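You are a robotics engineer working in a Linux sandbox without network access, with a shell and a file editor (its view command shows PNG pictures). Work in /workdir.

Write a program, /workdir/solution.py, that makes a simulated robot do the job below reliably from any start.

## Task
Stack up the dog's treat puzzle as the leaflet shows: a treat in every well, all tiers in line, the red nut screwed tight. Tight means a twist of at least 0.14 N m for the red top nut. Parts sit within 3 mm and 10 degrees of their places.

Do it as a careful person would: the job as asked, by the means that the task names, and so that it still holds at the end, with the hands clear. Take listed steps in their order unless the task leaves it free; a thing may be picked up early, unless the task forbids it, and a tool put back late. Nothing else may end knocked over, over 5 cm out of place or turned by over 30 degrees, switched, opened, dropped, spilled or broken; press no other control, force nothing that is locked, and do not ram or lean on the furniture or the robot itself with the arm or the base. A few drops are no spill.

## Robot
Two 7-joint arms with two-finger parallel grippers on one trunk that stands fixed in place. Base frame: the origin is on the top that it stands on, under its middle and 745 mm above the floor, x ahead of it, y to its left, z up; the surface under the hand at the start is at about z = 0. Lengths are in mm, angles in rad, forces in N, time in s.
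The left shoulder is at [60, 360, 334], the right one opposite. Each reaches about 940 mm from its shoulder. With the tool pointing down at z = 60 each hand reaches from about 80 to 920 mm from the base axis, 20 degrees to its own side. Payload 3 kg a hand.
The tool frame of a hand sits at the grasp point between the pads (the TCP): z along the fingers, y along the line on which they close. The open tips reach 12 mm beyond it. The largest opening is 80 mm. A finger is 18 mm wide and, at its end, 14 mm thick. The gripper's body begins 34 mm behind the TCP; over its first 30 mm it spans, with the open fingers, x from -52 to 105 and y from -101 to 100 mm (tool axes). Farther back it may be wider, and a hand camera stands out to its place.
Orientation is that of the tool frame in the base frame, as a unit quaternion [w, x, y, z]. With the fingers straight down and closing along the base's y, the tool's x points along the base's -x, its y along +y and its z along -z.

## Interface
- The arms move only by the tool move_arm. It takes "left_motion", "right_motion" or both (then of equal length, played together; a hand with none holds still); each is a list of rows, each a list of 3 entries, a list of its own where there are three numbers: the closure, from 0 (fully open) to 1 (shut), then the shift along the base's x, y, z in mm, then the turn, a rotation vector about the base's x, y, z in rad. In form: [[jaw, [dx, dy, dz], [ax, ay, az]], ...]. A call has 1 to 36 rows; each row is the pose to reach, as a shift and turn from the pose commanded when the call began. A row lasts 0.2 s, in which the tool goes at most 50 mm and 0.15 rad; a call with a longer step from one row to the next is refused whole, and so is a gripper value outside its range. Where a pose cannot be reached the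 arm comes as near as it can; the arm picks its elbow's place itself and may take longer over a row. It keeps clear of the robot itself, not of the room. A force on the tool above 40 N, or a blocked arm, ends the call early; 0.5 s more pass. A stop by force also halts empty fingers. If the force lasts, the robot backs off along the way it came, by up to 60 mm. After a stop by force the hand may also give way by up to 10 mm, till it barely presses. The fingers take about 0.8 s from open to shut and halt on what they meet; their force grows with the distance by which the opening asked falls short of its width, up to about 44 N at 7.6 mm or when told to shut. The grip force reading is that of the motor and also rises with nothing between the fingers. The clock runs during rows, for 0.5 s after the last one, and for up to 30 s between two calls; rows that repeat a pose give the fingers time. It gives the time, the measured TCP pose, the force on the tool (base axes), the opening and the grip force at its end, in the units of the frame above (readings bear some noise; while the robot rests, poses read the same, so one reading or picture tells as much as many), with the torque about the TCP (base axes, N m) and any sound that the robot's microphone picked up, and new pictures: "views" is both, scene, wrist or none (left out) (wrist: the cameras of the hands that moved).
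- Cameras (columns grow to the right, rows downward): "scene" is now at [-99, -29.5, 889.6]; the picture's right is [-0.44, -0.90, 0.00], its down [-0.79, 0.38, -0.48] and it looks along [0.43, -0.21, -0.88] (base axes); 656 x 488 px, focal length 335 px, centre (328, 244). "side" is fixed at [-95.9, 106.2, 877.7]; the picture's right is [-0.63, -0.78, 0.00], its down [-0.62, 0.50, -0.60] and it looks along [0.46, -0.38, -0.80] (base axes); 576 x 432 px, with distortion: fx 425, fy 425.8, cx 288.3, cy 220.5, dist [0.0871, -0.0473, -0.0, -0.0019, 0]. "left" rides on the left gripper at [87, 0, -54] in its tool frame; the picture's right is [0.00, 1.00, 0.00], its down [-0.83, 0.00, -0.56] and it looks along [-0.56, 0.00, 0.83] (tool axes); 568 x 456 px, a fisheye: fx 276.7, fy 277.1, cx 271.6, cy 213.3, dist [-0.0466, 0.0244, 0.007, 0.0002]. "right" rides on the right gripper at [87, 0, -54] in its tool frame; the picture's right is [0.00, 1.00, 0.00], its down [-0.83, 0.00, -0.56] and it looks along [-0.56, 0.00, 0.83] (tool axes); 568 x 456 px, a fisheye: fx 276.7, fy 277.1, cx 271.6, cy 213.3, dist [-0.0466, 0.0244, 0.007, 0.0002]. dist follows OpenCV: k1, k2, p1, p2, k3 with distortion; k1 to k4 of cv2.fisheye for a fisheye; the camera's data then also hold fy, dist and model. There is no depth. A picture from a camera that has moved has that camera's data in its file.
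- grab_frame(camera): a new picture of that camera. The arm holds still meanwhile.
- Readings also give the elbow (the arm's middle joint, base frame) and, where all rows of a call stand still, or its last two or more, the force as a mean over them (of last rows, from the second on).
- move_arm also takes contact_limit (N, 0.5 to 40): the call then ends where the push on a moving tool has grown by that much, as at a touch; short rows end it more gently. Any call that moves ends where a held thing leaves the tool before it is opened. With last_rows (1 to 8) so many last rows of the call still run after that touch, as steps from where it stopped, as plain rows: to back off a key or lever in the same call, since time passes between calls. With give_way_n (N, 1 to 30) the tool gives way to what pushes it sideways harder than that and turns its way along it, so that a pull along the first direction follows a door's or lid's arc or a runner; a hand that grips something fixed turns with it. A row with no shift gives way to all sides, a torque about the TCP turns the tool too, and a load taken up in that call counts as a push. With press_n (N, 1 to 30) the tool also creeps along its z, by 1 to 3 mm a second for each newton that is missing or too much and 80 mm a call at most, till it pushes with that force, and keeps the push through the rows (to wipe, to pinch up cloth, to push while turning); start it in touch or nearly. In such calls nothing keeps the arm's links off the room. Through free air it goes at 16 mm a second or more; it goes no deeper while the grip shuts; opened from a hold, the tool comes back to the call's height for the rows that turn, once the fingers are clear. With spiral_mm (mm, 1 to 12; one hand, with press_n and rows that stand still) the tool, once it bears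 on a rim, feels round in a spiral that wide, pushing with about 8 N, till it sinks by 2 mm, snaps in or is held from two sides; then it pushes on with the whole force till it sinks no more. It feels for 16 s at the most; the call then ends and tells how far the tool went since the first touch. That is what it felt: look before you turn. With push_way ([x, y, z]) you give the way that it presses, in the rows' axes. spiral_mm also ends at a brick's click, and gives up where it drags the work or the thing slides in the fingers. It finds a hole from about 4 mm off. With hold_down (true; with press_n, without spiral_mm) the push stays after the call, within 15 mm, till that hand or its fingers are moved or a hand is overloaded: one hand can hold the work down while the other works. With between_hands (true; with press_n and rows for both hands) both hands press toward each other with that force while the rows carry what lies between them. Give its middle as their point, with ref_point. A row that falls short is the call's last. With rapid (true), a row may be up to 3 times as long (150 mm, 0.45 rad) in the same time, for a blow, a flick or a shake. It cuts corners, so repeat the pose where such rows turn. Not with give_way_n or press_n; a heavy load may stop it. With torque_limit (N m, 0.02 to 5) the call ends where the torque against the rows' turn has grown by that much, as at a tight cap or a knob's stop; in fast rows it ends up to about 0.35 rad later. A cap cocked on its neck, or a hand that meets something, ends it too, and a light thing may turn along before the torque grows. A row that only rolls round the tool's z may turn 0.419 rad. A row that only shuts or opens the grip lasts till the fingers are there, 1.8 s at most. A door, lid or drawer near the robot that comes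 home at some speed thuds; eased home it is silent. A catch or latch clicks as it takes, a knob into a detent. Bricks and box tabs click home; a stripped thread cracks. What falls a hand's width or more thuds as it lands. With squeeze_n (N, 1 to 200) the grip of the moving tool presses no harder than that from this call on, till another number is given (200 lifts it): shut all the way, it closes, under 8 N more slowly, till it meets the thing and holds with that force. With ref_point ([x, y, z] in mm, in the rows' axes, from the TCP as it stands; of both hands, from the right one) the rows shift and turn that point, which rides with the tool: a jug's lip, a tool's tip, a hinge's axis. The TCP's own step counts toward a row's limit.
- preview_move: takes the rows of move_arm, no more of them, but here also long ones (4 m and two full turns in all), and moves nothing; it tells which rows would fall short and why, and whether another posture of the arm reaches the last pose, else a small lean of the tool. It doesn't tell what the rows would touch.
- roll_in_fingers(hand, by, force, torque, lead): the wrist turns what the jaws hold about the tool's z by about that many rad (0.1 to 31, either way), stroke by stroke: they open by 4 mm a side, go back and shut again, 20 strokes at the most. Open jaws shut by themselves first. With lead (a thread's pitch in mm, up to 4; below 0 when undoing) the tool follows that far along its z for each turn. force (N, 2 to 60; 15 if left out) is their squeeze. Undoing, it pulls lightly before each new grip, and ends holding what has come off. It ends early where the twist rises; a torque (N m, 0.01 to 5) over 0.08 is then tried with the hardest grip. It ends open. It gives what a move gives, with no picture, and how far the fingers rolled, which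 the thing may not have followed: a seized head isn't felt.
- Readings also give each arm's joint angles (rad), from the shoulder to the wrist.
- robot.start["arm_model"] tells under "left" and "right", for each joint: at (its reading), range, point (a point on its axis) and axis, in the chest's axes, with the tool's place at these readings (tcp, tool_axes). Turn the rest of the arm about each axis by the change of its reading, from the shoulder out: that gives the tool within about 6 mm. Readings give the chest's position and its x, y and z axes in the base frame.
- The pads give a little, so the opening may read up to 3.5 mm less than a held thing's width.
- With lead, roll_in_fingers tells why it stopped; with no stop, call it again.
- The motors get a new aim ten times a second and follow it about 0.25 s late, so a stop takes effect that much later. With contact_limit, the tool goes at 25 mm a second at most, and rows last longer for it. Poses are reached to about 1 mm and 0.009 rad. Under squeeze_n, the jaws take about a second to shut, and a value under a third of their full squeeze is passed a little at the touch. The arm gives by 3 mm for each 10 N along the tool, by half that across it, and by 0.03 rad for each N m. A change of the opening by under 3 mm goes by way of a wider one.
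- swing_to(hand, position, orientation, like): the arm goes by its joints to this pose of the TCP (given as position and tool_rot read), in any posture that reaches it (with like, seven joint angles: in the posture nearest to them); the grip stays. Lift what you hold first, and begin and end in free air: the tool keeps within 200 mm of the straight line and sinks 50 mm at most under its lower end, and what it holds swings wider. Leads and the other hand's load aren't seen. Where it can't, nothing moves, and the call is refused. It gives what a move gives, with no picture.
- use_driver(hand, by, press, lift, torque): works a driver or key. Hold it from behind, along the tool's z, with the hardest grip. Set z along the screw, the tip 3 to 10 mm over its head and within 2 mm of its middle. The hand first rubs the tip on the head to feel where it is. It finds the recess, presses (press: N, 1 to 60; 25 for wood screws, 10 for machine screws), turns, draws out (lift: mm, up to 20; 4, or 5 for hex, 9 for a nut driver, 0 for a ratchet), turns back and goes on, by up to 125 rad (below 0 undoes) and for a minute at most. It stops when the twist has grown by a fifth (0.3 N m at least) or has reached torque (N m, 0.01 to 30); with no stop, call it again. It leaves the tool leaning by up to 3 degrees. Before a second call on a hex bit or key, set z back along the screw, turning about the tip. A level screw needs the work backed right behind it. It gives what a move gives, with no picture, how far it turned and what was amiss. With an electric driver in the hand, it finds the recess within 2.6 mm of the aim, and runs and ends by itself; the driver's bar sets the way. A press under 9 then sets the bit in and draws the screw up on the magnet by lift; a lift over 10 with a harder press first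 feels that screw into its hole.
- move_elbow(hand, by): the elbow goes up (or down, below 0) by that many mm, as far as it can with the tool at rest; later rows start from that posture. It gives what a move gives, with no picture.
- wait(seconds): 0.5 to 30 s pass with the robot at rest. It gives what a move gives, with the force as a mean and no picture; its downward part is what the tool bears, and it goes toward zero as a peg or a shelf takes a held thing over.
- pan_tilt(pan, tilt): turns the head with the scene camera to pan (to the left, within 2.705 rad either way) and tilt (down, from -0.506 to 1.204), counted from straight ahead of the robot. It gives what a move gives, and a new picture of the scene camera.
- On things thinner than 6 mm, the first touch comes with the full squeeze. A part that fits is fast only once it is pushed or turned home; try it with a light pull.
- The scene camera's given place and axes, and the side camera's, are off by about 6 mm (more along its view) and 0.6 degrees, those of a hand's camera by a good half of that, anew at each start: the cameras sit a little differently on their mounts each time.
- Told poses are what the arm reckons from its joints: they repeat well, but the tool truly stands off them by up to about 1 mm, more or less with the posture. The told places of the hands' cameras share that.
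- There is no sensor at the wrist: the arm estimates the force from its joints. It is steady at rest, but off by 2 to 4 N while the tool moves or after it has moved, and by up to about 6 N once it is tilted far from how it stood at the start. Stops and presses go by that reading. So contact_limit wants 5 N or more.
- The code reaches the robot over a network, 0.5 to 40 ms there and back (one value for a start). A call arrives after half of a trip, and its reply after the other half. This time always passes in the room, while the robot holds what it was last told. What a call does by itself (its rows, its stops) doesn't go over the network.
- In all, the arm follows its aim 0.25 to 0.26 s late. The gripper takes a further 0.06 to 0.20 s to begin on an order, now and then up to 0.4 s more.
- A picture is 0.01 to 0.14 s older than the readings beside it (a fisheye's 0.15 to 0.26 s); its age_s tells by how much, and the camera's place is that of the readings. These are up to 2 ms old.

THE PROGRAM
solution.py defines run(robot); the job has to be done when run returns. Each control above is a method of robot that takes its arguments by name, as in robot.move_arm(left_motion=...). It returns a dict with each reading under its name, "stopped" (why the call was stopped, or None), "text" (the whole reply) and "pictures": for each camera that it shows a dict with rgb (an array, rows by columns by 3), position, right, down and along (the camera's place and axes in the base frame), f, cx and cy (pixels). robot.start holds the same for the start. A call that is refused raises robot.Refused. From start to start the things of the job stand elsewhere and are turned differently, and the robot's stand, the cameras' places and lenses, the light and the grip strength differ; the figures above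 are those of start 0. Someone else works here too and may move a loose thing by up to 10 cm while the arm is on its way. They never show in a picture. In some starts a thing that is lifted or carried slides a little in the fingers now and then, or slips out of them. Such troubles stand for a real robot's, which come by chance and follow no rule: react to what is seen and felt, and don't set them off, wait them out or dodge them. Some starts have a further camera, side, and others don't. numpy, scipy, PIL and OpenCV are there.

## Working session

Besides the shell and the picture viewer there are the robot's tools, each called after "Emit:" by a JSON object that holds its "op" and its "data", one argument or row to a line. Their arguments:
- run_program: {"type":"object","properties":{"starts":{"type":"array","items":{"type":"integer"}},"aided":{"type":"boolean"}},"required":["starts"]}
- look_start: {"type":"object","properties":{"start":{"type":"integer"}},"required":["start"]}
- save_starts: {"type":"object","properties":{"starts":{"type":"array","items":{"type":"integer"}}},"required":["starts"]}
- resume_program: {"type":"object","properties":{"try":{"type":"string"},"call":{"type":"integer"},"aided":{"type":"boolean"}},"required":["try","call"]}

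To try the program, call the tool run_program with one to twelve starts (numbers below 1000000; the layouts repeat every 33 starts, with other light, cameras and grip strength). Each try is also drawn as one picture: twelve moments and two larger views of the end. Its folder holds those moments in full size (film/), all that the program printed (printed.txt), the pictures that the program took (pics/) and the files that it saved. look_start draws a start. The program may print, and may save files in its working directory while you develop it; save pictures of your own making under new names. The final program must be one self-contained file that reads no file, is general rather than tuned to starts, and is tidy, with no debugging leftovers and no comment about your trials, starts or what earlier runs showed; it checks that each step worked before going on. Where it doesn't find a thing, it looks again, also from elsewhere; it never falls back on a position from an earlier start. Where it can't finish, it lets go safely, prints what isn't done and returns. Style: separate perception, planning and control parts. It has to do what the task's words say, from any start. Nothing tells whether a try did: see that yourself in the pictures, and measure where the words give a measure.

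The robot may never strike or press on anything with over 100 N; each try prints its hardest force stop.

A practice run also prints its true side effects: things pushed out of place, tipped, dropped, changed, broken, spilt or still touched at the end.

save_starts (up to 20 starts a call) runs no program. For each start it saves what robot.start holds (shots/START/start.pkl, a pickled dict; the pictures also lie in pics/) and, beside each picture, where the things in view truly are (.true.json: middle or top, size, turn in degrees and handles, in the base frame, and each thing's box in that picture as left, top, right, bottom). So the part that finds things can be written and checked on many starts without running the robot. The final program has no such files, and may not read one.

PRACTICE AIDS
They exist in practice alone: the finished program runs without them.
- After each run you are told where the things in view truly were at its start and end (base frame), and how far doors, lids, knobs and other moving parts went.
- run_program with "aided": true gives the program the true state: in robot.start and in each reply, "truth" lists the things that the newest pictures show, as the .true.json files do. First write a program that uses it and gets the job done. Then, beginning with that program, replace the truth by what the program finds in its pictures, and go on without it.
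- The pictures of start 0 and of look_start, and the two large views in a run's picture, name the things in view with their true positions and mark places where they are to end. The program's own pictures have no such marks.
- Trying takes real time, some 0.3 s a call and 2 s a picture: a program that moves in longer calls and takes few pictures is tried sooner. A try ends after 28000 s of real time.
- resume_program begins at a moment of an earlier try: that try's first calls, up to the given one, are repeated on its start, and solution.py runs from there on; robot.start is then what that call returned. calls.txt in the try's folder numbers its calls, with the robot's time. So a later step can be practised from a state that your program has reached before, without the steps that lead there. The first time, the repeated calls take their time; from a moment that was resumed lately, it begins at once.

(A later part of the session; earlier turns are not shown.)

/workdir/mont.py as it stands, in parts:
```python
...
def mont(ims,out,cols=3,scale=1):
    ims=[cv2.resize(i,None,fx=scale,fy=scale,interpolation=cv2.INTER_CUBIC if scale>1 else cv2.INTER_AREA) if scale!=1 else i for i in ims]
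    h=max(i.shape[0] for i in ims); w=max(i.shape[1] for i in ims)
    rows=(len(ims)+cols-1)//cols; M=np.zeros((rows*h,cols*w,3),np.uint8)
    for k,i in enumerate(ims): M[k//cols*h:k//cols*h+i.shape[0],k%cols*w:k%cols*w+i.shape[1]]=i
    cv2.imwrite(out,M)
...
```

```bash
cd /workdir; du -sh runs/019_start*/pics runs/014_start1/pics runs/015*/pics; ls runs/019_start31/pics | wc -l; for d in 016 017 018; do ls -la runs/${d}_start4; cat runs/${d}_start4/printed.txt | tail -5; done; tail -30 runs/019_start31/solution.py | cut -c1-200; df -h /workdir /tmp
```

```text
37M	runs/019_start10/pics
14M	runs/019_start11/pics
17M	runs/019_start31/pics
36M	runs/019_start4/pics
5.5M	runs/014_start1/pics
30M	runs/015_start1/pics
22M	runs/015_start11/pics
27M	runs/015_start4/pics
21M	runs/015_start7/pics
90
total 3548
drwxr-xr-x  4 agent agent    4096 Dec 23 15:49 .
drwxr-xr-x 35 agent agent    4096 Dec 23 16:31 ..
-rw-r--r--  1 agent agent    8301 Jan  1  1970 calls.txt
drwxr-xr-x  2 agent agent    4096 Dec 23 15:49 film
-rw-r--r--  1 agent agent 1435884 Jan  1  1970 film.png
drwxr-xr-x  2 agent agent    4096 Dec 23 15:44 pics
-rw-r--r--  1 agent agent 2079218 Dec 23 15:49 prev.pkl
-rw-r--r--  1 agent agent    1251 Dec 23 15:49 printed.txt
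-rw-r--r--  1 agent agent   81826 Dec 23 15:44 solution.py
left hand would fall short: row 18, 19, 20, 21, 22, 23, 24, 25, 26, 27, 28, 29, 30, 31, 32, 33, 34, 35, 36 (row 18: the arm would meet the robot's body; short by 4.0 mm and 0.0 rad; no clear posture reaches the last pose from here)
left hand would fall short: row 12, 13, 14, 15, 16, 17, 18, 19, 20, 21, 22, 23, 24, 25, 26, 27, 28, 29, 30, 31, 32, 33, 34, 35, 36 (row 12: the arm would meet the robot's body; short by 4.0 mm and 0.0 rad; no clear posture reaches the last pose from here)
left hand would fall short: row 20, 21, 22, 23, 24, 25, 26, 27, 28, 29, 30, 31, 32, 33, 34, 35, 36 (row 20: the arm would meet the robot's body; short by 7.0 mm and 0.0 rad; no clear posture reaches the last pose from here)
left hand would fall short: row 1, 2, 3, 4, 5, 6, 7, 8, 9, 10, 11, 12, 13, 14, 15, 16, 17, 18, 19, 20, 21, 22, 23, 24, 25, 26, 27, 28, 29, 30, 31, 32, 33, 34, 35, 36 (row 1: the arm would meet the other arm; short by 176.0 mm and 0.279 rad; no clear posture reaches the last pose from here)
left hand would fall short: row 14, 15, 16, 17, 18, 19, 20, 21, 22, 23, 24, 25, 26, 27, 28, 29, 30, 31, 32, 33, 34, 35, 36 (row 14: the arm would meet the robot's body; short by 7.0 mm and 0.0 rad; no clear posture reaches the last pose from here)
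total 1460
drwxr-xr-x  4 agent agent    4096 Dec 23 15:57 .
drwxr-xr-x 35 agent agent    4096 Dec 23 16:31 ..
-rw-r--r--  1 agent agent     892 Jan  1  1970 calls.txt
drwxr-xr-x  2 agent agent    4096 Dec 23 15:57 film
-rw-r--r--  1 agent agent 1194468 Jan  1  1970 film.png
drwxr-xr-x  2 agent agent    4096 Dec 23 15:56 pics
-rw-r--r--  1 agent agent  187287 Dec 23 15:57 prev.pkl
-rw-r--r--  1 agent agent     312 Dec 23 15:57 printed.txt
-rw-r--r--  1 agent agent   84312 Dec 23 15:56 solution.py
none left 60 180
none left 25 0
none left 25 180
right 10 0 p-15: 318 309 299 223 198 p-25: 336 326 306 272J 201 p-32: 346 338 317 230 291
none right 10 180
total 2264
drwxr-xr-x  4 agent agent    4096 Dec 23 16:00 .
drwxr-xr-x 35 agent agent    4096 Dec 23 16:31 ..
-rw-r--r--  1 agent agent    4621 Jan  1  1970 calls.txt
drwxr-xr-x  2 agent agent    4096 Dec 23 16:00 film
-rw-r--r--  1 agent agent 1645049 Jan  1  1970 film.png
drwxr-xr-x  2 agent agent    4096 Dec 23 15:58 pics
-rw-r--r--  1 agent agent  555485 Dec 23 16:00 prev.pkl
-rw-r--r--  1 agent agent     962 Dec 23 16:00 printed.txt
-rw-r--r--  1 agent agent   84312 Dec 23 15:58 solution.py
   swing 174Xp(18,10) 166Xp(23,4) 158Xp(26,1) 150Xp(19,-5) 142Xp(12,-8) 134Xp(5,-13) 126XX(-2,-15)
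left 25 0 p30: 158 162 161 162 157 p44: 136 136 134 136 136 p52: 122 121 119 121 123
   swing 174Xp(35,26) 166Xp(28,19) 158Xp(20,14) 150Xp(12,7) 142Xp(4,0) 134Xp(-4,-4) 126XX(-12,-11)
right 10 180 p-15: 180J 192J 205J 202 193 p-25: 150J 156J 166J 174 173 p-32: 125J 129J 136J 146 148
right 10 0 p30: 157 161 160 160 157 p44: 135 134 133 135 134 p52: 121 119 118 120 122
                d=carry(inverse(level(*b['centre'][:2],10,np.radians(b['yaw']))),t['centre']); d[0]=abs(d[0])-abs(step.x); d[2]-=step.z
                e=f"true off {f(d)} tilt {t['tilt']}"+(f" yaw {wrap(t['yaw']-b['yaw'],180):.0f}" if SHAPES[step.kind].half else '')
        print(f'{len(r.log)-1} t{r.clock:.0f}   seat {step.kind} {o} {e}')
    wrap_('take',took); wrap_('seat',seated)
    wrap_('survey',lambda j,o:print(f'{len(r.log)-1} t{r.clock:.0f} survey',len(j.world.parts),'parts; mounts',*[f(j.hands.cameras[h].mount.pose[:3,3]) for h in HANDS]))
def _slim(log):
    return [(n,k,{**o,'text':o.get('text') if n!='wait' else '','pictures':{c:{**p,'rgb':None} for c,p in (o.get('pictures') or {}).items()}} if isinstance(o,dict) else o) for n,k,o in log]
def _load(run):
    import glob,json
    L=_pickle.load(open(f'/workdir/runs/{run}/log.pkl','rb')); F={}
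    dirs=[run]+L[0][1].get('before',[])
    for d in dirs:
        for f in sorted(glob.glob(f'/workdir/runs/{d}/pics/*.json')):
            if 'true' in f: continue
            j=json.load(open(f)); F.setdefault((f.split('_')[-1][:-5],tuple(j['position']),tuple(j['along']),j.get('age_s')),f[:-4]+'png')
    for n,k,o in L:
        if isinstance(o,dict):
            for c,p in o['pictures'].items():
                f=F.get((c,tuple(p['position']),tuple(p['along']),p.get('age_s'))) or f'/workdir/runs/{dirs[-1]}/pics/000_{c}.png'
                p['rgb']=cv2.imread(f)[...,::-1].copy(); p['file']=f
    return L
_run=run
def run(robot,replay=None):
    if _REPLAY: replay=_load(_REPLAY[0])[:_REPLAY[1]+1]
    r=_Logged(robot,replay); t=_time.time(); _trace(r)
    if _REPLAY: r.log[0][1]['before']=[_REPLAY[0]]+replay[0][1].get('before',[])
    try: _run(r)
    finally:
        if not getattr(robot,'offline',0): _pickle.dump(_slim(r.log),open('log.pkl','wb'))
        print('real',round(_time.time()-t),'s; cpu',round(_time.process_time()),'calls',len(r.log))
Filesystem      Size  Used Avail Use% Mounted on
/dev/vda        252G  2.3G   79G   3% /
/dev/vda        252G  2.3G   79G   3% /
```

```bash
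cd /workdir; cat src/c_plan.py
```

```text
# ======================================================================================
# Planning
# ======================================================================================

def tool_axes(yaw, pitch=0.0):
    """Fingers down, the camera looking toward yaw; pitch lifts the camera's side."""
    return about_z(yaw) @ np.diag([-1.0, 1.0, -1.0]) @ about_y(pitch)


def balls(points, radius=0.0):
    points = np.asarray(points, float).reshape(-1, 3)
    return np.column_stack([points, np.broadcast_to(radius, len(points))])


class Arm:
    """The kinematics of one arm."""
    UPPER, FORE, WRIST = np.array([82.5, 0, 316]), np.array([-82.5, 0, 384]), np.array([-88.0, 0, 207])
    SPAN = 810.0  # from the shoulder to the last joint
    RADII = np.array([62, 62, 68, 68, 62, 62, 62, 60, 55, 55, 55, 55], float)

    def __init__(self, start, hand):
        model = start["arm_model"][hand]
        self.shoulder = np.add(model["point"][0], start["chest position"])
        self.low, self.high = np.array(model["range"], float).T
        self.signs = np.ones(7)
        self.signs[::2] = np.sign(model["axis"][0][2])

    def chain(self, posture):
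        """The tool's pose, and balls that enclose the links."""
        q = np.asarray(posture) * self.signs
        upper = about_z(q[0]) @ about_y(q[1]) @ about_z(q[2])
        fore = upper @ about_y(q[3])
        last = fore @ about_z(q[4]) @ about_y(q[5])
        elbow = self.shoulder + upper @ self.UPPER
        wrist = elbow + fore @ self.FORE
        pivot = about_z(q[0]) @ (0, 58, 0)
        centres = [self.shoulder + pivot, self.shoulder - pivot,
                   self.shoulder + upper @ (0, 0, 120), self.shoulder + upper @ (0, 0, 220),
                   elbow + upper @ (0, 50, 0), elbow + upper @ (0, -50, 0),
                   elbow + fore @ (-82.5, 0, 110), elbow + fore @ (-82.5, 0, 240),
                   wrist + last @ (0, 50, 0), wrist + last @ (0, -50, 0),
                   wrist + last @ (-88, 0, -25), wrist + last @ (-88, 0, 45)]
        return frame(last @ about_z(q[6]), wrist + last @ self.WRIST), balls(centres, self.RADII)

    def postures(self, tool):
        """Postures that give this tool pose, for a row of angles of the last joint."""
        q7 = np.linspace(self.low[6], self.high[6], 200) * self.signs[6]
        last = tool[:3, :3] @ about_z(-q7)
        span = tool[:3, 3] - last @ self.WRIST - self.shoulder
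        a, b = np.linalg.norm(self.UPPER), np.linalg.norm(self.FORE)
        straight = np.arctan2(self.UPPER[0], self.UPPER[2]) - np.arctan2(self.FORE[0], self.FORE[2])
        found = []
        with np.errstate(invalid="ignore"):
            q4 = straight + np.arccos(((span ** 2).sum(1) - a * a - b * b) / (2 * a * b))
            in_fore = about_y(-q4) @ self.UPPER + self.FORE
            in_last = np.einsum("nji,nj->ni", last, span)
            bend = np.arccos(in_fore[:, 2] / np.hypot(in_last[:, 0], in_last[:, 2]))
            for way in (1, -1):
                q6 = way * bend - np.arctan2(in_last[:, 0], in_last[:, 2])
                bent = np.einsum("nij,nj->ni", about_y(q6), in_last)
                q5 = np.arctan2(in_fore[:, 1], in_fore[:, 0]) - np.arctan2(bent[:, 1], bent[:, 0])
                upper = last @ about_y(-q6) @ about_z(-q5) @ about_y(-q4)
                for s in (1, -1):
                    q1 = np.arctan2(s * upper[:, 1, 2], s * upper[:, 0, 2])
                    q3 = np.arctan2(s * upper[:, 2, 1], -s * upper[:, 2, 0])
                    found.append(np.stack([q1, s * np.arccos(upper[:, 2, 2]), q3, q4, q5, q6, q7], 1))
            q = (np.concatenate(found) * self.signs - self.low) % (2 * np.pi) + self.low
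            return q[(self.slack(q) > 0.06) & (np.abs(q[:, 2]) < 1.5) & (np.abs(q[:, 4]) < 2.0)]

    def slack(self, postures):
        return np.minimum(postures - self.low, self.high - postures).min(-1)

    def strain(self, postures):
        """Low for a posture with the elbow up, a straight forearm and room in each joint."""
        room = np.minimum(postures - self.low, self.high - postures)
        crowded = (np.maximum(0.45 - room, 0) ** 2).sum(-1) * 9
        twists = np.abs(postures[..., [2, 4]])
        return crowded + twists @ (0.5, 0.4) + np.maximum(twists - 0.9, 0) @ (5, 3)

    def nearest(self, tool, posture):
        """The posture for a nearby tool pose that this one leads to, or None."""
        found = self.postures(tool)
        if not len(found):
            return None
        steps = np.linalg.norm(found - posture, axis=1)
        return found[steps.argmin()] if steps.min() < 1.2 else None

    def foot(self):
        x, y = self.shoulder[:2]
        column = [(x + dx, y, z) for z in (0, 35, 70, 105) for dx in (0, -70)]
        neck = [(x, y, z) for z in (170, 205, 240, 275)]
        return np.vstack([balls(column, 98), balls(neck, 70)])

    def body(self, posture):
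        """Balls that enclose the whole arm and its hand."""
        tool, links = self.chain(posture)
        hand = [(0, y, z) for y in (-60, 0, 60) for z in (-20, -70, -125)] + [(70, 0, -70)]
        return np.vstack([links, balls(carry(tool, hand), 52)])


def trunk_balls():
    foot = [(36 * np.cos(a), 36 * np.sin(a), z) for a in np.arange(16) * np.pi / 8 for z in (12, 38)]
    plate = [(x, y, 96) for x in range(-114, 67, 12) for y in (-20, -7, 7, 20)]
    heights = np.arange(60, 880, 20)
    pole = np.stack([np.interp(heights, (120, 430, 890), (0, -70, -100)), 0 * heights, heights], 1)
    return np.vstack([balls(foot, 20), balls(plate, 11), balls(pole, np.where(heights < 90, 36, 26))])


def leaflet_balls():
    xs = np.linspace(-LEAFLET_WIDTH / 2, LEAFLET_WIDTH / 2, 29)
    sheet = [(x, LEAFLET_LEAN * t, LEAFLET_HEIGHT * t) for x in xs for t in np.linspace(0, 1, 21)]
    prop = [(x, y, z) for x in xs[[0, -1]] for y in np.linspace(20, LEAFLET_DEPTH, 10)
            for z in np.arange(0, min(y / LEAFLET_LEAN, 0.9) * LEAFLET_HEIGHT, 25)]
    return np.array(sheet + prop)


class Obstacles:
    """Everything that one arm has to keep clear of, as balls over the board and the table."""
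    PLENTY = 35.0
    SKINS = {shape: shape.skin() for shape in (TREAT, TIER, COVER, NUT, PLATE, BOSS)}
    LEAFLET = leaflet_balls()

    def __init__(self, world, robot_balls, without=None, stack=True):
        self.world = world
        tall = [robot_balls, balls(carry(world.leaflet, self.LEAFLET), 5)]
        for shape, offset in BASE[2:]:
            zs = np.arange(shape.height / 2 - shape.radius + 1, -shape.height / 2, -3.0)
            tall.append(balls(carry(world.base @ offset, np.outer(zs, UP)), shape.radius))
        solids = [(part.shape, part.pose) for part in world.parts
                  if part is not without and (stack or not part.seated)]
        if stack:
            solids += [(shape, world.base @ offset) for shape, offset in BASE[:2]]
        self.tall = np.vstack(tall)
        self.balls = np.vstack(tall + [balls(carry(pose, self.SKINS[shape])) for shape, pose in solids])

    def room(self, tool, boxes):
        """The least distance from boxes in the tool's frame to anything that stands on the table."""
        local, radii = (self.balls[:, :3] - tool[:3, 3]) @ tool[:3, :3], self.balls[:, 3]
        out = np.maximum(boxes[:, 0].min(0) - local, local - boxes[:, 1].max(0))
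        near = np.maximum(np.maximum(out[:, 0], out[:, 1]), out[:, 2]) < radii + self.PLENTY
        local = local[near].T[:, None]
        out = np.maximum(np.maximum(boxes[:, 0].T[..., None] - local, local - boxes[:, 1].T[..., None]), 0)
        return (np.sqrt((out * out).sum(0).min(0)) - radii[near]).min(initial=self.PLENTY)

    def height(self, tool, boxes):
        """The least height of boxes in the tool's frame over the board or the table."""
        corners = carry(tool, box_corners(boxes).reshape(-1, 3))
        return (corners[:, 2] - self.world.ground(corners, margin=2.0)).min()

    def room_for_links(self, links):
        moving = links[3:]
        distance = cdist(moving[:, :3], self.tall[:, :3]) - self.tall[:, 3]
        return min((distance.min(1) - moving[:, 3]).min(), (moving[:, 2] - moving[:, 3]).min() - 50)


@dataclass(frozen=True)
class Handling:
    """How a kind of part is gripped."""
    grip_height: float  # of the point between the pads, over the part's middle
    squeeze: float  # N


HANDLING = {TREAT: Handling(4.5, 5), TIER: Handling(-1, 200), COVER: Handling(1.5, 200), NUT: Handling(0, 15)}
PAD = 8.0  # from the TCP to the point between the pads
HOVER = 85.0
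DRAG_OPENING = 36.0
RELAY_COST = 6.0
LEVEL_ENOUGH = np.radians(10)
PITCH_RANGE = np.radians((-20, 45))
PITCHES = np.radians((0, 15, -15, 30, 44))
YAWS = np.arange(24) * np.pi / 12
PARKED = {"left": np.array([0.96, -0.7, 0, 2.5, 0, 1.34, 0.0]),
          "right": np.array([-1.2, -0.35, 0, 2.35, 0, 1.14, -0.8])}


@dataclass
class Reach:
    """A straight way in for one hand: it swings to the first pose and goes on to the last."""
    hand: str
    poses: list
    posture: np.ndarray
    cost: float


@dataclass
class Grip:
    tool: np.ndarray
    in_hand: np.ndarray  # the part's pose in the tool's frame, once the fingers have closed
    opening: float  # of the fingers as they come down
    square: bool  # whether the part will sit true enough to be seated


@dataclass
class Pick:
    part: Part
    grip: Grip
    reach: Reach
    to_seat: bool  # else the part has to be laid down and gripped anew
    cost: float


def backed(tool, by):
    return tool @ shift(z=-by)


def other_hand(hand):
    return HANDS[1 - HANDS.index(hand)]


def load_boxes(shape, in_hand):
    rims = shape.rims()
    slices = np.array_split(carry(in_hand, rims[rims[:, 0].argsort()]), 8 if shape.half else 1)
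    return np.array([[points.min(0), points.max(0)] for points in slices])


def gap_between(part, other):
    return other.shape.outside(carry(inverse(other.pose) @ part.pose, part.shape.rims())).min()


def cheapest(candidates, evaluate):
    """The cheapest result of evaluate, given (lower bound of the cost, candidate) pairs."""
    best = None
    for bound, candidate in sorted(candidates, key=lambda pair: pair[0]):
        if best is not None and bound >= best.cost - 0.45:
            break
        result = evaluate(candidate)
        if result is not None:
            result.cost += bound
            if best is None or result.cost < best.cost:
                best = result
    return best


def slab_grips(part):
    """(cost, pose of the pads, the part's pose between them, whether that is sure) across a slab's width."""
    roll = np.arctan2(part.pose[2, 1], abs(part.pose[2, 2]))
    height = HANDLING[part.shape].grip_height
    for lean in {0.0, *np.round(np.array([0.0, 0.08, -0.08]) - roll, 2), round(-roll / 2, 2)}:
        settled = part.pose @ frame(turn((lean, 0, 0)))
        for yaw, offset, pitch in product((0, np.pi), (0, 15, -15, 28, -28, 39, -39, 46, -46, 52, -52), PITCHES):
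            pads = settled @ frame(tool_axes(yaw, pitch), (offset * np.cos(yaw), 0, height + 25 * abs(lean)))
            yield abs(offset) / 40 + 3 * abs(pitch) + 8 * abs(lean), pads, settled, abs(lean) < 0.09


def round_grips(part):
    """The same for a treat or the nut. One that lies askew is taken so that it can be righted, if possible."""
    middle = part.pose[:3, 3]
    if tilt_of(part.pose) < LEVEL_ENOUGH:
        for yaw, pitch, roll in product(YAWS, PITCHES, (0, 0.2, -0.2)):
            axes = tool_axes(yaw, pitch) @ turn((roll, 0, 0))
            pads = frame(axes, middle + UP * HANDLING[part.shape].grip_height)
            yield 4 * abs(pitch) + 8 * abs(roll), pads, frame(about_z(yaw), middle), not roll
        for yaw, pitch in product(YAWS, np.radians((-20, -25, -30, 40, 46, 51))):
            off_middle = about_z(yaw) @ (5 * np.sign(pitch), 0, HANDLING[part.shape].grip_height + 0.5)
            yield 2 + 2 * abs(pitch), frame(tool_axes(yaw, pitch), middle + off_middle), frame(about_z(yaw), middle), False
        return
    lean = np.arctan2(part.pose[1, 2], part.pose[0, 2])
    for yaw, pitch in product(lean + YAWS, np.radians((0, -10, -18, 15, 30, 42))):
        askew = wrap(lean - yaw, np.pi)
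        settled = frame(about_z(-askew * (abs(askew) < 0.6)) @ part.pose[:3, :3], middle)
        pads = frame(tool_axes(yaw, pitch), middle + UP * 1.5)
        left = abs(righting(inverse(pads) @ settled)[1])
        rights_it = abs(askew) < 0.6 and left < max(np.radians(35), tilt_of(part.pose) - np.radians(50))
        yield abs(pitch) + (4 * left + 5 * abs(askew) if rights_it else 7 + abs(np.sin(2 * askew))), pads, settled, False


def grips(part):
    """(cost, grip) for the ways to take hold of a part. In a narrow place the fingers open less, or
    come down to one side and draw the part over as they close."""
    width = 2 * part.shape.radius
    found = []
    for cost, pads, settled, square in (slab_grips if part.shape.half else round_grips)(part):
        in_hand = inverse(backed(pads, PAD)) @ settled
        for more, spare, aside in ((0, 16, 0), (0.8, 8, 0), (1.6, 24, 8), (1.6, 24, -8)):
            found.append((cost + more, Grip(pads @ shift(0, aside, -PAD), in_hand, width + spare, square)))
    return found


def righting(in_hand):
    """The tool's pitch that brings a held part nearest to level, and the tilt that is left."""
    needed = np.arctan2(in_hand[0, 2], -in_hand[2, 2])
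    pitch = np.clip(needed, *PITCH_RANGE)
    return pitch, needed - pitch


def seat_poses(step, seat, in_hand):
    """Tool poses that hold a part at its seat, or over it where the fingers cannot follow."""
    shape = SHAPES[step.kind]
    tools = [seat @ frame(about_z(yaw)) @ inverse(in_hand) for yaw in ((0, np.pi) if shape.half else YAWS)]
    if shape is not TREAT:
        return tools
    rim = seat[2, 3] - TREAT.height / 2 + WELL_DEPTH
    tips = box_corners(hand_boxes(2 * TREAT.radius)[:4]).reshape(-1, 3)
    return [raised(tool, rim + 1.5 - carry(tool, tips)[:, 2].min()) for tool in tools]


class Planner:
    """Chooses hands, grips, postures and routes. The idle arm is taken to be parked."""

    def __init__(self, start, world):
        self.world = world
        self.arms = {hand: Arm(start, hand) for hand in HANDS}
        self.stand = np.vstack([trunk_balls()] + [arm.foot() for arm in self.arms.values()])
        self.banned = []  # (hand, tool pose) that the robot failed to reach

    def obstacles(self, hand, without=None, idle=None, stack=True, swinging=False):
        """The robot wants more room between its arms in a swing than in a straight move."""
        other = other_hand(hand)
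        body = self.arms[other].body(PARKED[other] if idle is None else idle) + (0, 0, 0, 55 if swinging else 17)
        shoulder = balls(self.arms[hand].shoulder, 110)
        return Obstacles(self.world, np.vstack([self.stand, body, shoulder]), without, stack)

    def reach(self, hand, poses, boxes, obstacles, least=3.0):
        """The best posture for a straight way through these poses, or None."""
< truncated lines 317-355 >
...tes = []
        for yaw in YAWS:
            for pitch in np.radians(pitches):
                axes = tool_axes(yaw, pitch)
                camera = np.asarray(point) - axes @ CAMERA_AXIS * distance
                sight = np.linspace(camera, point, 12)[:7]
                if (cdist(sight, obstacles.tall[:, :3]) > obstacles.tall[:, 3] + 5).all():
                    alike = sum(max(0, np.cos(yaw - used) + 0.4) ** 2 for used in unlike)
                    candidates.append((0.6 - pitch + alike, frame(axes, camera - axes @ CAMERA_PLACE)))
        return cheapest(candidates, lambda tool: self.reach(hand, [tool], boxes, obstacles, least=30))

    def lookout(self, reach, part):
        """A posture beside the top of a way down, from which a held slab does not hide the stack."""
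        arm, top = self.arms[reach.hand], reach.poses[0]
        obstacles, boxes = self.obstacles(reach.hand), hand_boxes(2 * part.shape.radius + 10)
        found = [self.straight(arm, reach.posture, top[:3, 1] * aside + UP * 10, boxes, obstacles, 10)
                 for aside in (85, -85)]
        return min((posture for posture in found if posture is not None), key=arm.strain, default=reach.posture)

    # ---- picking and placing ----

    def grasp(self, hand, grip, obstacles, least=3.0):
        return self.reach(hand, [backed(grip.tool, HOVER), grip.tool], hand_boxes(grip.opening), obstacles, least)

    def adjust(self, pick, before):
        """Fits a pick to a part whose pose was thought to be another. Returns whether it still suits."""
        part, grip, hand = pick.part, pick.grip, pick.reach.hand
        axis_moved = np.arccos(min(1.0, abs(before[:3, 2] @ part.pose[:3, 2])))
        if apart(before, part.pose) > 25 or axis_moved > (0.08 if part.shape.half else 0.2):
            return False
        change = part.pose @ inverse(before) if part.shape.half else shift(*(part.pose - before)[:3, 3])
        grip.tool = change @ grip.tool
        pick.reach = self.grasp(hand, grip, self.obstacles(hand, part), least=1.0)
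        return pick.reach is not None

    def placing(self, hand, part, step, in_hand, near=None):
        """The way down to a step's seat with the part in the hand."""
        if abs(righting(in_hand)[0]) > np.radians(3 if part.shape is NUT else 20) and near is None:
            return None
        seat, obstacles = self.world.seat(step), self.obstacles(hand, part, stack=False)
        boxes = hand_boxes(2 * part.shape.radius + 10)
        clear = self.world.base[2, 3] + POST_TOP + 14
        candidates = []
        for tool in seat_poses(step, seat, in_hand):
            above = max(30.0, clear + part.shape.height / 2 - (tool @ in_hand)[2, 3])
            turning = 0 if near is None else np.linalg.norm(turn_between(near, tool))
            candidates.append((turning * (0.2 if near is None else 1.0), [raised(tool, above), tool]))
        return cheapest(candidates, lambda poses: self.reach(hand, poses, boxes, obstacles, least=2.0))

    def direct_pick(self, part, step, busy, limit=RELAY_COST):
        """The best grip with which one hand can bring the part all the way to its seat."""
        obstacles = {hand: self.obstacles(hand, part) for hand in HANDS}
        placings = {}

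        def evaluate(candidate):
            hand, grip = candidate
            key = (hand, tuple(np.round(grip.in_hand, 2).ravel() + 0.0))
            reach = placings.get(key, True) and self.grasp(hand, grip, obstacles[hand])
            if reach and key not in placings:
                placings[key] = self.placing(hand, part, step, grip.in_hand)
            return reach and placings[key] and Pick(part, grip, reach, True, reach.cost + placings[key].cost)

        return cheapest([(cost + 0.3 * (hand != busy), (hand, grip)) for cost, grip in grips(part)
                         for hand in HANDS if grip.square and cost < limit], evaluate)

    def any_pick(self, part, busy, limit=np.inf):
        obstacles = {hand: self.obstacles(hand, part) for hand in HANDS}

        def evaluate(candidate):
            hand, grip = candidate
            reach = self.grasp(hand, grip, obstacles[hand])
            return reach and Pick(part, grip, reach, False, reach.cost + RELAY_COST)

        return cheapest([(cost + 0.3 * (hand != busy), (hand, grip))
                         for cost, grip in grips(part) for hand in HANDS if cost < limit], evaluate)

    def pick(self, step, busy):
        """What to take next for a step, with which hand and how. Parts beside the base go first,
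        before the stack grows."""
        parts = sorted(self.world.loose(step.kind), key=self.crowding)
        beside = [part for part in parts if PLATE.outside(carry(inverse(self.world.base), part.pose[:3, 3])) < 70]
        return self.best_pick(beside, step, busy) or self.best_pick([p for p in parts if p not in beside], step, busy)

    def best_pick(self, parts, step, busy):
        picks = []
        for choose in (lambda part: self.direct_pick(part, step, busy), lambda part: self.any_pick(part, busy)):
            for part in parts:
                picks += filter(None, [choose(part)])
                if picks and picks[-1].cost < 2.5:
                    break
            if any(pick.cost < RELAY_COST + 1 for pick in picks):
                break
        return min(picks, key=lambda pick: pick.cost, default=None)

    def drag(self, part, busy):
        """How to draw a slab, with the fingertips on its top, to where it can be gripped:
        the way down and the level shift; or None."""
        world, pose, shape = self.world, part.pose, part.shape
        rims = carry(pose, shape.rims())
        fixed = self.obstacles(busy, part)
        low = fixed.balls[(fixed.balls[:, 2] - fixed.balls[:, 3] < rims[:, 2].max())]

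        def gap(way):
            return (shape.outside(carry(inverse(pose), low[:, :3] - way)) - low[:, 3]).min()

        def climbs(way):
            return ((world.ground(rims + way, 1.0) > rims[:, 2] + 3).sum()
                    > (world.ground(rims, 1.0) > rims[:, 2] + 3).sum() + 2 * len(rims) * (tilt_of(pose) > 0.05))

        ways = [about_z(yaw_of(pose) + angle)[:, 0] * far for far in (25, 45, 70, 100) for angle in YAWS[::2]]
        for way in ways:
            if climbs(way) or min(gap(way * share) for share in (0.3, 0.6, 1.0)) < min(3.0, gap(0 * way) - 0.5):
                continue
            if world.off_board((pose[:3, 3] + way)) > max(-20.0, world.off_board(pose[:3, 3]) + 30 * (pose[2, 3] < 14)):
                continue
            part.pose = shift(*way) @ pose
            pick = self.any_pick(part, busy, limit=2.0)
            part.pose = pose
            if pick is None or pick.cost > RELAY_COST + 4:
                continue
            touches = []
            for hand, yaw, pitch in product(HANDS, (np.pi / 2, -np.pi / 2), PITCHES[:4]):
                tips = pose @ frame(tool_axes(yaw, pitch), UP * (shape.height / 2 + 9 * abs(np.sin(pitch))))
                touches.append((3 * abs(pitch) + 0.3 * (hand != busy), (hand, backed(tips, FINGER_REACH))))

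            def evaluate(touch):
                obstacles = self.obstacles(touch[0], part)
                ends = [self.grasp(touch[0], Grip(tool, None, DRAG_OPENING, False), obstacles)
                        for tool in (touch[1], shift(*way) @ touch[1])]
                return ends[1] and ends[0]

            reach = cheapest(touches, evaluate)
            if reach:
                return reach, way
        return None

    def clearing_pick(self, parts, busy):
        """A pick of a neighbour without which one of these parts could be gripped."""
        world = self.world
        pairs = [(gap_between(part, other), k, part, other)
                 for k, (part, other) in enumerate(product(parts, world.loose())) if other is not part]
        for gap, _, part, other in sorted(pairs)[:4]:
            world.parts.remove(other)
            helps = gap < 70 and self.any_pick(part, busy)
            world.parts.append(other)
            pick = helps and self.any_pick(other, busy)
            if pick:
                return pick
        return None

    def crowding(self, part):
        """The gap to the nearest large thing, so that what lies in its way goes first."""
        large = [(other.shape, other.pose) for other in self.world.loose() if other.shape is not TREAT]
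        return min(shape.outside(carry(inverse(pose), part.pose[:3, 3])) for shape, pose in large + [(PLATE, self.world.base)])

    def laying(self, hand, part, in_hand, step=None):
        """The way down to a free spot on the board, from which the step can be done if one is given."""
        shape, world = part.shape, self.world
        obstacles = self.obstacles(hand, part)
        boxes = hand_boxes(2 * shape.radius + 12)
        corners = box_corners(boxes).reshape(-1, 3)
        pitch = righting(in_hand)[0]
        candidates = []
        for x in np.arange(-280, 281, 20):
            for y in np.arange(-130, 131, 20):
                spot = carry(world.board, (x, y, 0))
                near = obstacles.balls[np.linalg.norm(obstacles.balls[:, :2] - spot[:2], axis=1) < 260]
                near = near[near[:, 2] - near[:, 3] < 150]
                for yaw in YAWS[:12:2] if shape.half else (0.0,):
                    lying = level(*spot, yaw)
                    gap = (shape.outside(carry(inverse(lying), near[:, :3])) - near[:, 3]).min(initial=60)
                    inset = -world.off_board(carry(lying, shape.outline(12)[0])).max()
                    if gap > 14 and inset > (3 if shape.half else 25):
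                        cost = 0.06 * max(0, 50 - gap) + apart(lying, world.base) / 400
                        candidates.append((cost, lying))
        for _, lying in sorted(candidates, key=lambda pair: pair[0])[:60]:
            tools = []
            for yaw in (yaw_of(lying), yaw_of(lying) + np.pi) if shape.half else YAWS[::2]:
                tool = frame(tool_axes(yaw, pitch))
                held = tool @ in_hand
                lowest = min(carry(held, shape.rims())[:, 2].min(), carry(tool, corners)[:, 2].min() - 1.5)
                tool[:3, 3] = lying[:3, 3] - (held[0, 3], held[1, 3], lowest - 0.5)
                tools.append((0.0, [raised(tool, 45), tool]))
            reach = cheapest(tools, lambda poses: self.reach(hand, poses, boxes, obstacles, least=5))
            if reach and reach.cost < 4 and (step is None or self.leads_on(part, lying, step, hand)):
                return reach
        return None

    def leads_on(self, part, lying, step, hand):
        pose = part.pose
        part.pose = raised(lying, part.shape.height / 2)
        pick = self.direct_pick(part, step, hand, limit=1.5)
        part.pose = pose
        return pick is not None and pick.cost < 4

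    # ---- getting there ----

    def route(self, hand, start, goal, boxes, idle=None, refused=()):
        """(whether to swing or go straight, posture) for each leg of a free way, or None.
        The hand goes straight out of a narrow place and straight into one, and swings in between."""
        arm = self.arms[hand]
        close, wide = (self.obstacles(hand, idle=idle, swinging=swinging) for swinging in (False, True))
        ends = [arm.chain(start)[0], arm.chain(goal)[0]]
        needed = [min(20.0, room - 1, 0.7 * room) for room in (close.room(tool, boxes) for tool in ends)]

        @cache
        def exit_of(end, rise, aside):
            posture = (start, goal)[end]
            if rise or any(aside):
                posture = self.straight(arm, posture, np.array([*aside, rise]), boxes, close, needed[end])
            return posture if posture is not None and self.is_free(arm, posture, boxes, wide, 14) else None

        asides = [(0, 0)] + [(round(far * np.cos(a)), round(far * np.sin(a)))
                             for far in (70, 150) for a in np.arange(8) * np.pi / 4]
        heights = min(tool[2, 3] for tool in ends) + np.array([0, 40, 80, 130, 190, 260, 340])
        choices = sorted(product(heights, asides, asides), key=lambda c: c[0] + 1.2 * (np.hypot(*c[1]) + np.hypot(*c[2])))
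        dice, tried = np.random.default_rng(0), set()
        for height, out, back in choices:
            rises = [round(height - tool[2, 3]) * (height - tool[2, 3] > 15) for tool in ends]
            first, last = exit_of(0, rises[0], out), exit_of(1, rises[1], back)
            if first is None or last is None or (id(first), id(last)) in tried:
                continue
            tried.add((id(first), id(last)))
            detours = [[]]
            if len(tried) > 12 or height > heights[3]:
                middle = (first + last) / 2 - (0, 0.3, 0, 0, 0, 0, 0)
                vias = [(middle + PARKED[hand]) / 2, *dice.normal(middle, 0.35, (4, 7))]
                detours += [[via] for via in vias if arm.slack(via) > 0.1 and self.is_free(arm, via, boxes, wide, 30)]
            for detour in detours:
                stops = [first, *detour, last]
                swings = list(zip(stops, stops[1:]))
                if any(np.abs(np.subtract(swing, other)).max() < 0.15 for swing in swings for other in refused):
                    continue
                if all(self.swing_is_free(arm, *swing, boxes, wide) for swing in swings):
                    return ([(False, first)] * (first is not start) + [(True, posture) for posture in stops[1:]]
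                            + [(False, goal)] * (last is not goal))
            if len(tried) > 300:
                break
        return None

    @staticmethod
    def is_free(arm, posture, boxes, obstacles, needed):
        tool, links = arm.chain(posture)
        return (obstacles.height(tool, boxes) >= needed and obstacles.room(tool, boxes) >= needed
                and obstacles.room_for_links(links) >= 0)

    def straight(self, arm, posture, way, boxes, obstacles, needed):
        """The posture at the end of a straight move, or None if that is not free."""
        tool = arm.chain(posture)[0]
        count = int(np.linalg.norm(way) / 25) + 1
        for k in range(1, count + 1):
            posture = arm.nearest(shift(*way * k / count) @ tool, posture)
            if posture is None or not self.is_free(arm, posture, boxes, obstacles, needed):
                return None
        return posture

    def swing_is_free(self, arm, start, goal, boxes, obstacles):
        ends = np.array([arm.chain(q)[0][:3, 3] for q in (start, goal)])
        line = np.linspace(*ends, 20)
        count = int(np.clip(np.abs(goal - start).max() / 0.07 + np.linalg.norm(ends[1] - ends[0]) / 30, 4, 60))
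        postures = np.linspace(start, goal, count + 2)[1:-1]
        for posture in (*postures[::4], *np.delete(postures, np.s_[::4], 0)):
            place = arm.chain(posture)[0][:3, 3]
            strays = place[2] < ends[:, 2].min() - 40 or np.linalg.norm(line - place, axis=1).min() > 185
            if strays or not self.is_free(arm, posture, boxes, obstacles, 14):
                return False
        return True
```

```bash
cd /workdir; sed -i "s/if not getattr(robot,'offline',0):/if type(robot).__name__!='Off':/" devlog.py; ls runs/019_start4/pics | head -40; cat runs/019_start4/pics/015_left.json 2>/dev/null | head -c 1500; sed -n 30,70p runs/019_start4/calls.txt; cat d1.py; cat devsee.py; cat mont.py; sed -n 315,357p src/c_plan.py
```

```text
000_left.json
000_left.png
000_right.json
000_right.png
000_scene.json
000_scene.png
000_side.json
000_side.png
005_right.json
005_right.png
009_right.json
009_right.png
012_right.json
012_right.png
016_right.json
016_right.png
019_right.json
019_right.png
025_left.json
025_left.png
029_left.json
029_left.png
033_left.json
033_left.png
036_left.json
036_left.png
040_left.json
040_left.png
046_left.json
046_left.png
050_left.json
050_left.png
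058_left.json
058_left.png
061_left.json
061_left.png
068_left.json
068_left.png
075_left.json
075_left.png
30 52.9 s swing_to
31 53.9 s wait
32 53.9 s grab_frame
33 66.9 s swing_to
34 67.8 s move_arm
35 68.9 s move_arm
36 69.9 s wait
37 69.9 s grab_frame
38 71.7 s move_arm
39 72.7 s wait
40 72.7 s grab_frame
41 74.4 s move_arm
42 76.7 s move_arm
43 78.1 s move_arm
44 82.8 s swing_to
45 83.8 s wait
46 83.9 s grab_frame
47 85.5 s move_arm
48 86.5 s wait
49 86.5 s grab_frame
50 87.3 s move_arm
51 88.2 s move_arm
52 89.1 s move_arm
53 90.4 s move_arm
54 91.5 s wait
55 91.5 s grab_frame
56 93.9 s move_arm
57 97.0 s swing_to
58 98.2 s move_arm
59 99.1 s move_arm
60 100.1 s wait
61 100.1 s grab_frame
62 101.4 s move_arm
63 102.4 s wait
64 102.4 s grab_frame
65 104.1 s move_arm
66 106.4 s move_arm
67 107.8 s move_arm
68 110.2 s swing_to
69 111.2 s wait
70 111.2 s grab_frame
from rp import *
m=boot(sys.argv[1]); ims=[]
def held(r,part,view,before):
    if part.kind!='treat': return
    print(len(m.R.log)-1,'held',before[:3,3],'->',None if r is None else r[:3,3],None if r is None else round(np.degrees(np.arctan2(r[0,2],-r[2,2]))),'open',view.opening)
    if r is not None and len(ims)<12: ims.append(m.draw(view,[m.part_body('treat',view.tool@r)],2,((view.tool@r)[:3,3],130)))
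def stack(r,world,view): print(len(m.R.log)-1,'  stack',r,world.base[:2,3],round(np.degrees(m.yaw_of(world.base)),1))
def well(r,world,view,seat):
    print('   well',None if r is None else (m.inverse(seat)@r)[:2,3], 'seat',seat[:2,3],[t['centre'] for t in m.R.truth if 'treat' in t['name'] and np.linalg.norm(t['centre']-seat[:3,3])<12])
    if len(ims)<12: ims.append(m.draw(view,[m.part_body('treat',seat if r is None else r)],3,(seat[:3,3],130)))
def go(r,j,pose,seated):
    T=j.hands.tool(j.busy); print('   let go: tool',T[:3,3],'yaw',round(np.degrees(m.yaw_of(T))),'tip',m.carry(T,(0,0,12)))
hook(m,'fit_held',held); hook(m,'follow_stack',stack); hook(m,'fit_treat_in_well',well); hook(m,'let_go',go,m.Job)
play(m,int(sys.argv[2])); mont(ims,'v/a.png',6,.8)
from lg import *
def qpose(p,q): return frame(Rotation.from_quat([*q[1:],q[0]]).as_matrix(),p)
def mkview(e,cams):
    c=e['cam']; st=e['state']
    return View(e['pic'],cams[c]) if c=='scene' else View(e['pic'],cams[c],qpose(st[c+'_position'],st[c+'_tool_rot']),st[c+'_opening'])
def draw(view,bodies,scale=2,box=None,layer=None):
    im=view.rgb[...,::-1] if layer is None else cv2.cvtColor((np.clip(view.layer(layer),0,1)*255).astype(np.uint8),cv2.COLOR_GRAY2BGR)
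    im=cv2.resize(np.where(view.clear[...,None]>0,im,im//2),None,fx=scale,fy=scale,interpolation=cv2.INTER_CUBIC)
    for b in bodies:
        for shape,place,layer in b.pieces:
            for name,P,t,o in prism_edges(shape,b.pose@place,view.pose[:3,3],layer,3):
                for u in (view.project(P)+.5)*scale-.5:
                    if 0<=u[0]<im.shape[1] and 0<=u[1]<im.shape[0]: cv2.circle(im,tuple((u*16).astype(int).tolist()),10,(0,255,0),-1,cv2.LINE_AA,4)
    if box is not None:
        c,r=box; u=(view.project(c)*scale).astype(int); im=cv2.getRectSubPix(im,(2*r,2*r),tuple(map(float,u)))
    return im
import cv2,sys,numpy as np
def mont(ims,out,cols=3,scale=1):
    ims=[cv2.resize(i,None,fx=scale,fy=scale,interpolation=cv2.INTER_CUBIC if scale>1 else cv2.INTER_AREA) if scale!=1 else i for i in ims]
    h=max(i.shape[0] for i in ims); w=max(i.shape[1] for i in ims)
    rows=(len(ims)+cols-1)//cols; M=np.zeros((rows*h,cols*w,3),np.uint8)
    for k,i in enumerate(ims): M[k//cols*h:k//cols*h+i.shape[0],k%cols*w:k%cols*w+i.shape[1]]=i
    cv2.imwrite(out,M)
if __name__=='__main__':
    mont([cv2.imread(f) for f in sys.argv[4:]],sys.argv[1],int(sys.argv[2]),float(sys.argv[3]))
    def reach(self, hand, poses, boxes, obstacles, least=3.0):
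        """The best posture for a straight way through these poses, or None."""
        arm = self.arms[hand]
        if any(h == hand and np.abs(pose - end)[:3, :3].max() < 0.2 and np.linalg.norm((pose - end)[:3, 3]) < 25
               for h, pose in self.banned for end in poses):
            return None
        if np.linalg.norm(carry(poses[-1], -arm.WRIST * UP) - arm.shoulder) > arm.SPAN:
            return None
        if obstacles.height(poses[-1], boxes) < 1.5:
            return None
        room = obstacles.PLENTY
        for share in (1.0, 0.8, 0.55, 0.3, 0.0) if len(poses) > 1 else (1.0,):
            tool = frame(poses[-1][:3, :3], poses[0][:3, 3] * (1 - share) + poses[-1][:3, 3] * share)
            room = min(room, obstacles.room(tool, boxes))
            if room < least:
                return None
        postures = arm.postures(poses[-1])
        strain = arm.strain(postures)
        tried = []
        for index in np.argsort(strain):
            last = postures[index]
            if any(np.linalg.norm(last - before) < 0.35 for before in tried):
                continue
            if len(tried) == 8:
                break
            tried.append(last)
            first = arm.nearest(poses[0], last)
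            if first is None:
                continue
            link_room = min(obstacles.room_for_links(arm.chain(q)[1]) for q in (first, last))
            if link_room > 2:
                tightness = 0.25 * max(0, least + 7 - room) + 0.04 * max(0, 35 - link_room)
                return Reach(hand, poses, first, max(strain[index], arm.strain(first)) + tightness)
        return None

    # ---- looking ----

    def viewpoint(self, hand, point, distance, unlike, pitches):
        """A pose from which the hand's camera looks down on a point, from a new side if it can."""
        obstacles, boxes = self.obstacles(hand, swinging=True), hand_boxes(FULL_OPENING)
        candidates = []
        for yaw in YAWS:
            for pitch in np.radians(pitches):
```

```bash
cd /workdir; cat runs/019_start4/pics/046_left.json; echo; ls runs/019_start4/pics | grep png | tr '\n' ' '; python3 mont.py v/a.png 3 1 runs/019_start4/pics/0{36,40,46,50,58,61}_left.png
```

```text
{"position": [332.8, -186.5, 168.4], "right": [-0.0007, 1.0, -0.0021], "down": [0.8315, 0.0018, 0.5556], "along": [0.5557, -0.0014, -0.8315], "f": 276.7, "cx": 271.6, "cy": 213.3, "fy": 277.1, "dist": [-0.0466, 0.0244, 0.007, 0.0002], "model": "fisheye", "age_s": 0.186}
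000_left.png 000_right.png 000_scene.png 000_side.png 005_right.png 009_right.png 012_right.png 016_right.png 019_right.png 025_left.png 029_left.png 033_left.png 036_left.png 040_left.png 046_left.png 050_left.png 058_left.png 061_left.png 068_left.png 075_left.png 079_left.png 086_left.png 089_left.png 096_left.png 102_right.png 105_right.png 114_right.png 118_right.png 122_right.png 129_right.png 136_right.png 142_left.png 145_left.png 152_left.png 155_left.png 162_left.png 168_left.png 171_left.png 181_left.png 184_left.png 191_left.png 197_left.png 200_left.png 207_left.png 212_left.png 215_left.png 221_left.png 239_left.png 245_left.png 253_left.png 256_left.png 266_left.png 269_left.png 275_left.png 281_right.png 284_right.png 290_right.png 293_right.png 300_right.png 305_left.png 308_left.png 312_left.png 317_left.png 320_left.png 327_left.png 334_left.png 339_right.png 342_right.png 348_right.png 351_right.png 358_right.png 363_left.png 366_left.png 371_left.png 378_left.png 386_left.png 389_left.png 397_left.png 400_left.png 406_left.png 411_right.png 414_right.png 421_right.png 427_right.png 432_left.png 435_left.png 443_left.png 460_left.png 
```

View /workdir/v/a.png

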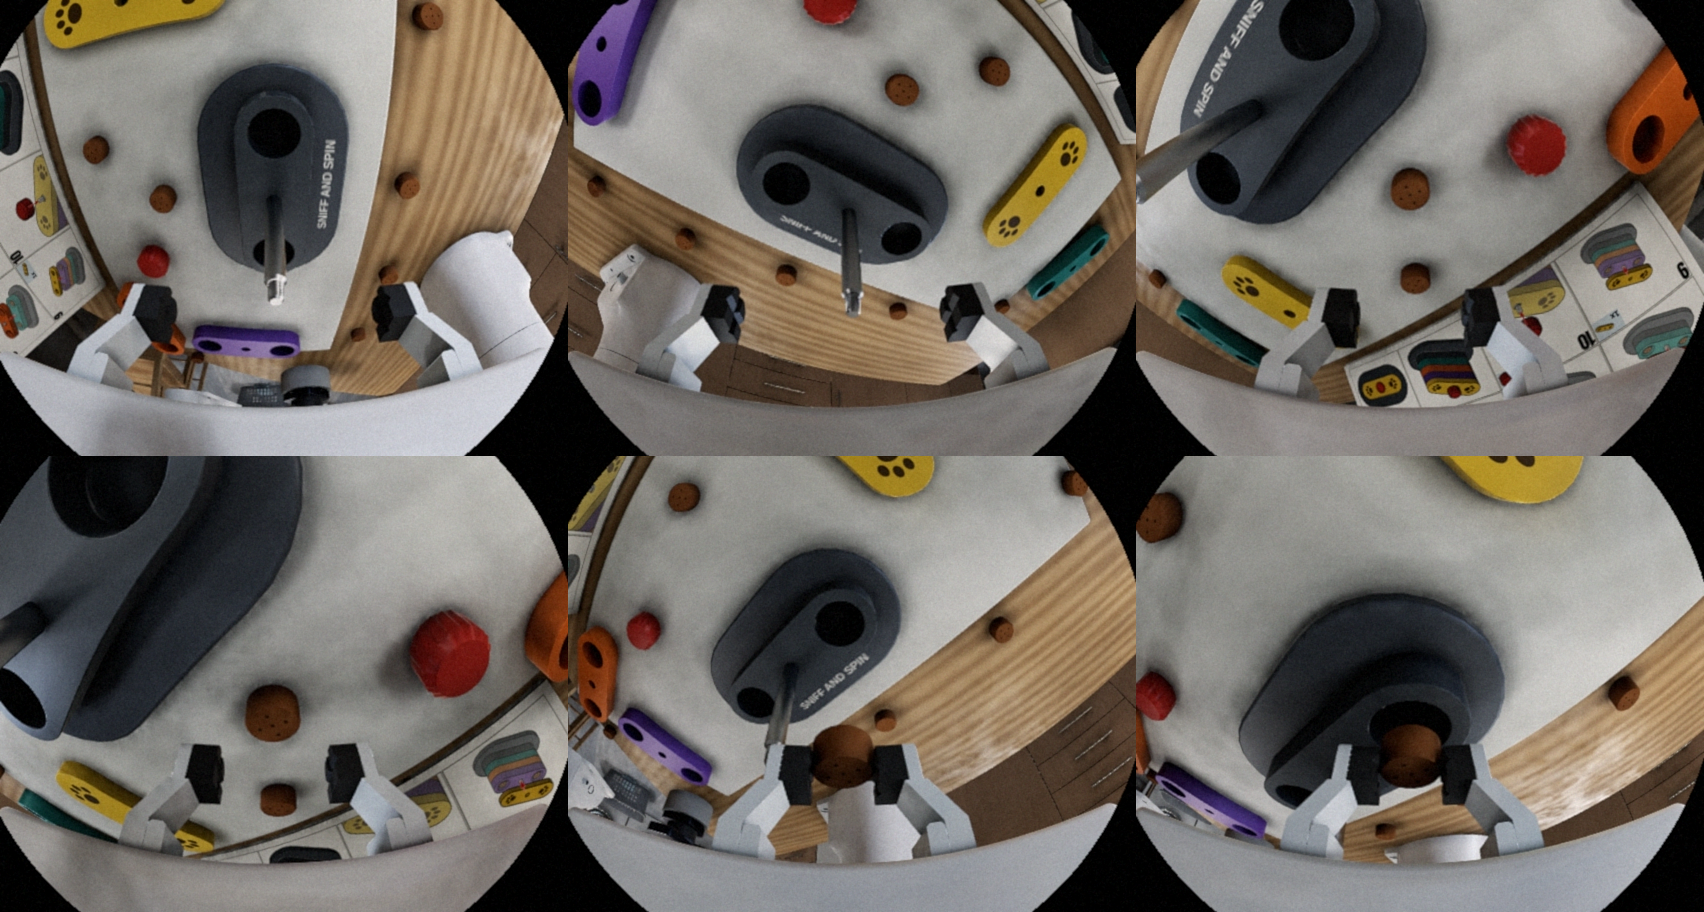

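```bash
cd /workdir; cat > z.py <<'E'
import cv2,sys,numpy as np
from mont import mont
P='runs/019_start4/pics/'
def crop(f,x,y,r=50,s=5):
    im=cv2.imread(P+f+'.png').astype(float); im=(255*(im/255)**.7).astype(np.uint8)
    return cv2.resize(im[y-r:y+r,x-r:x+r],None,fx=s,fy=s,interpolation=cv2.INTER_CUBIC)
mont([crop('050_left',272,257),crop('058_left',274,300),crop('061_left',274,300),crop('068_left',274,200),crop('086_left',274,300),crop('089_left',274,300)],'v/a.png',3)
E
python3 z.py
```

```text
(no output)
```

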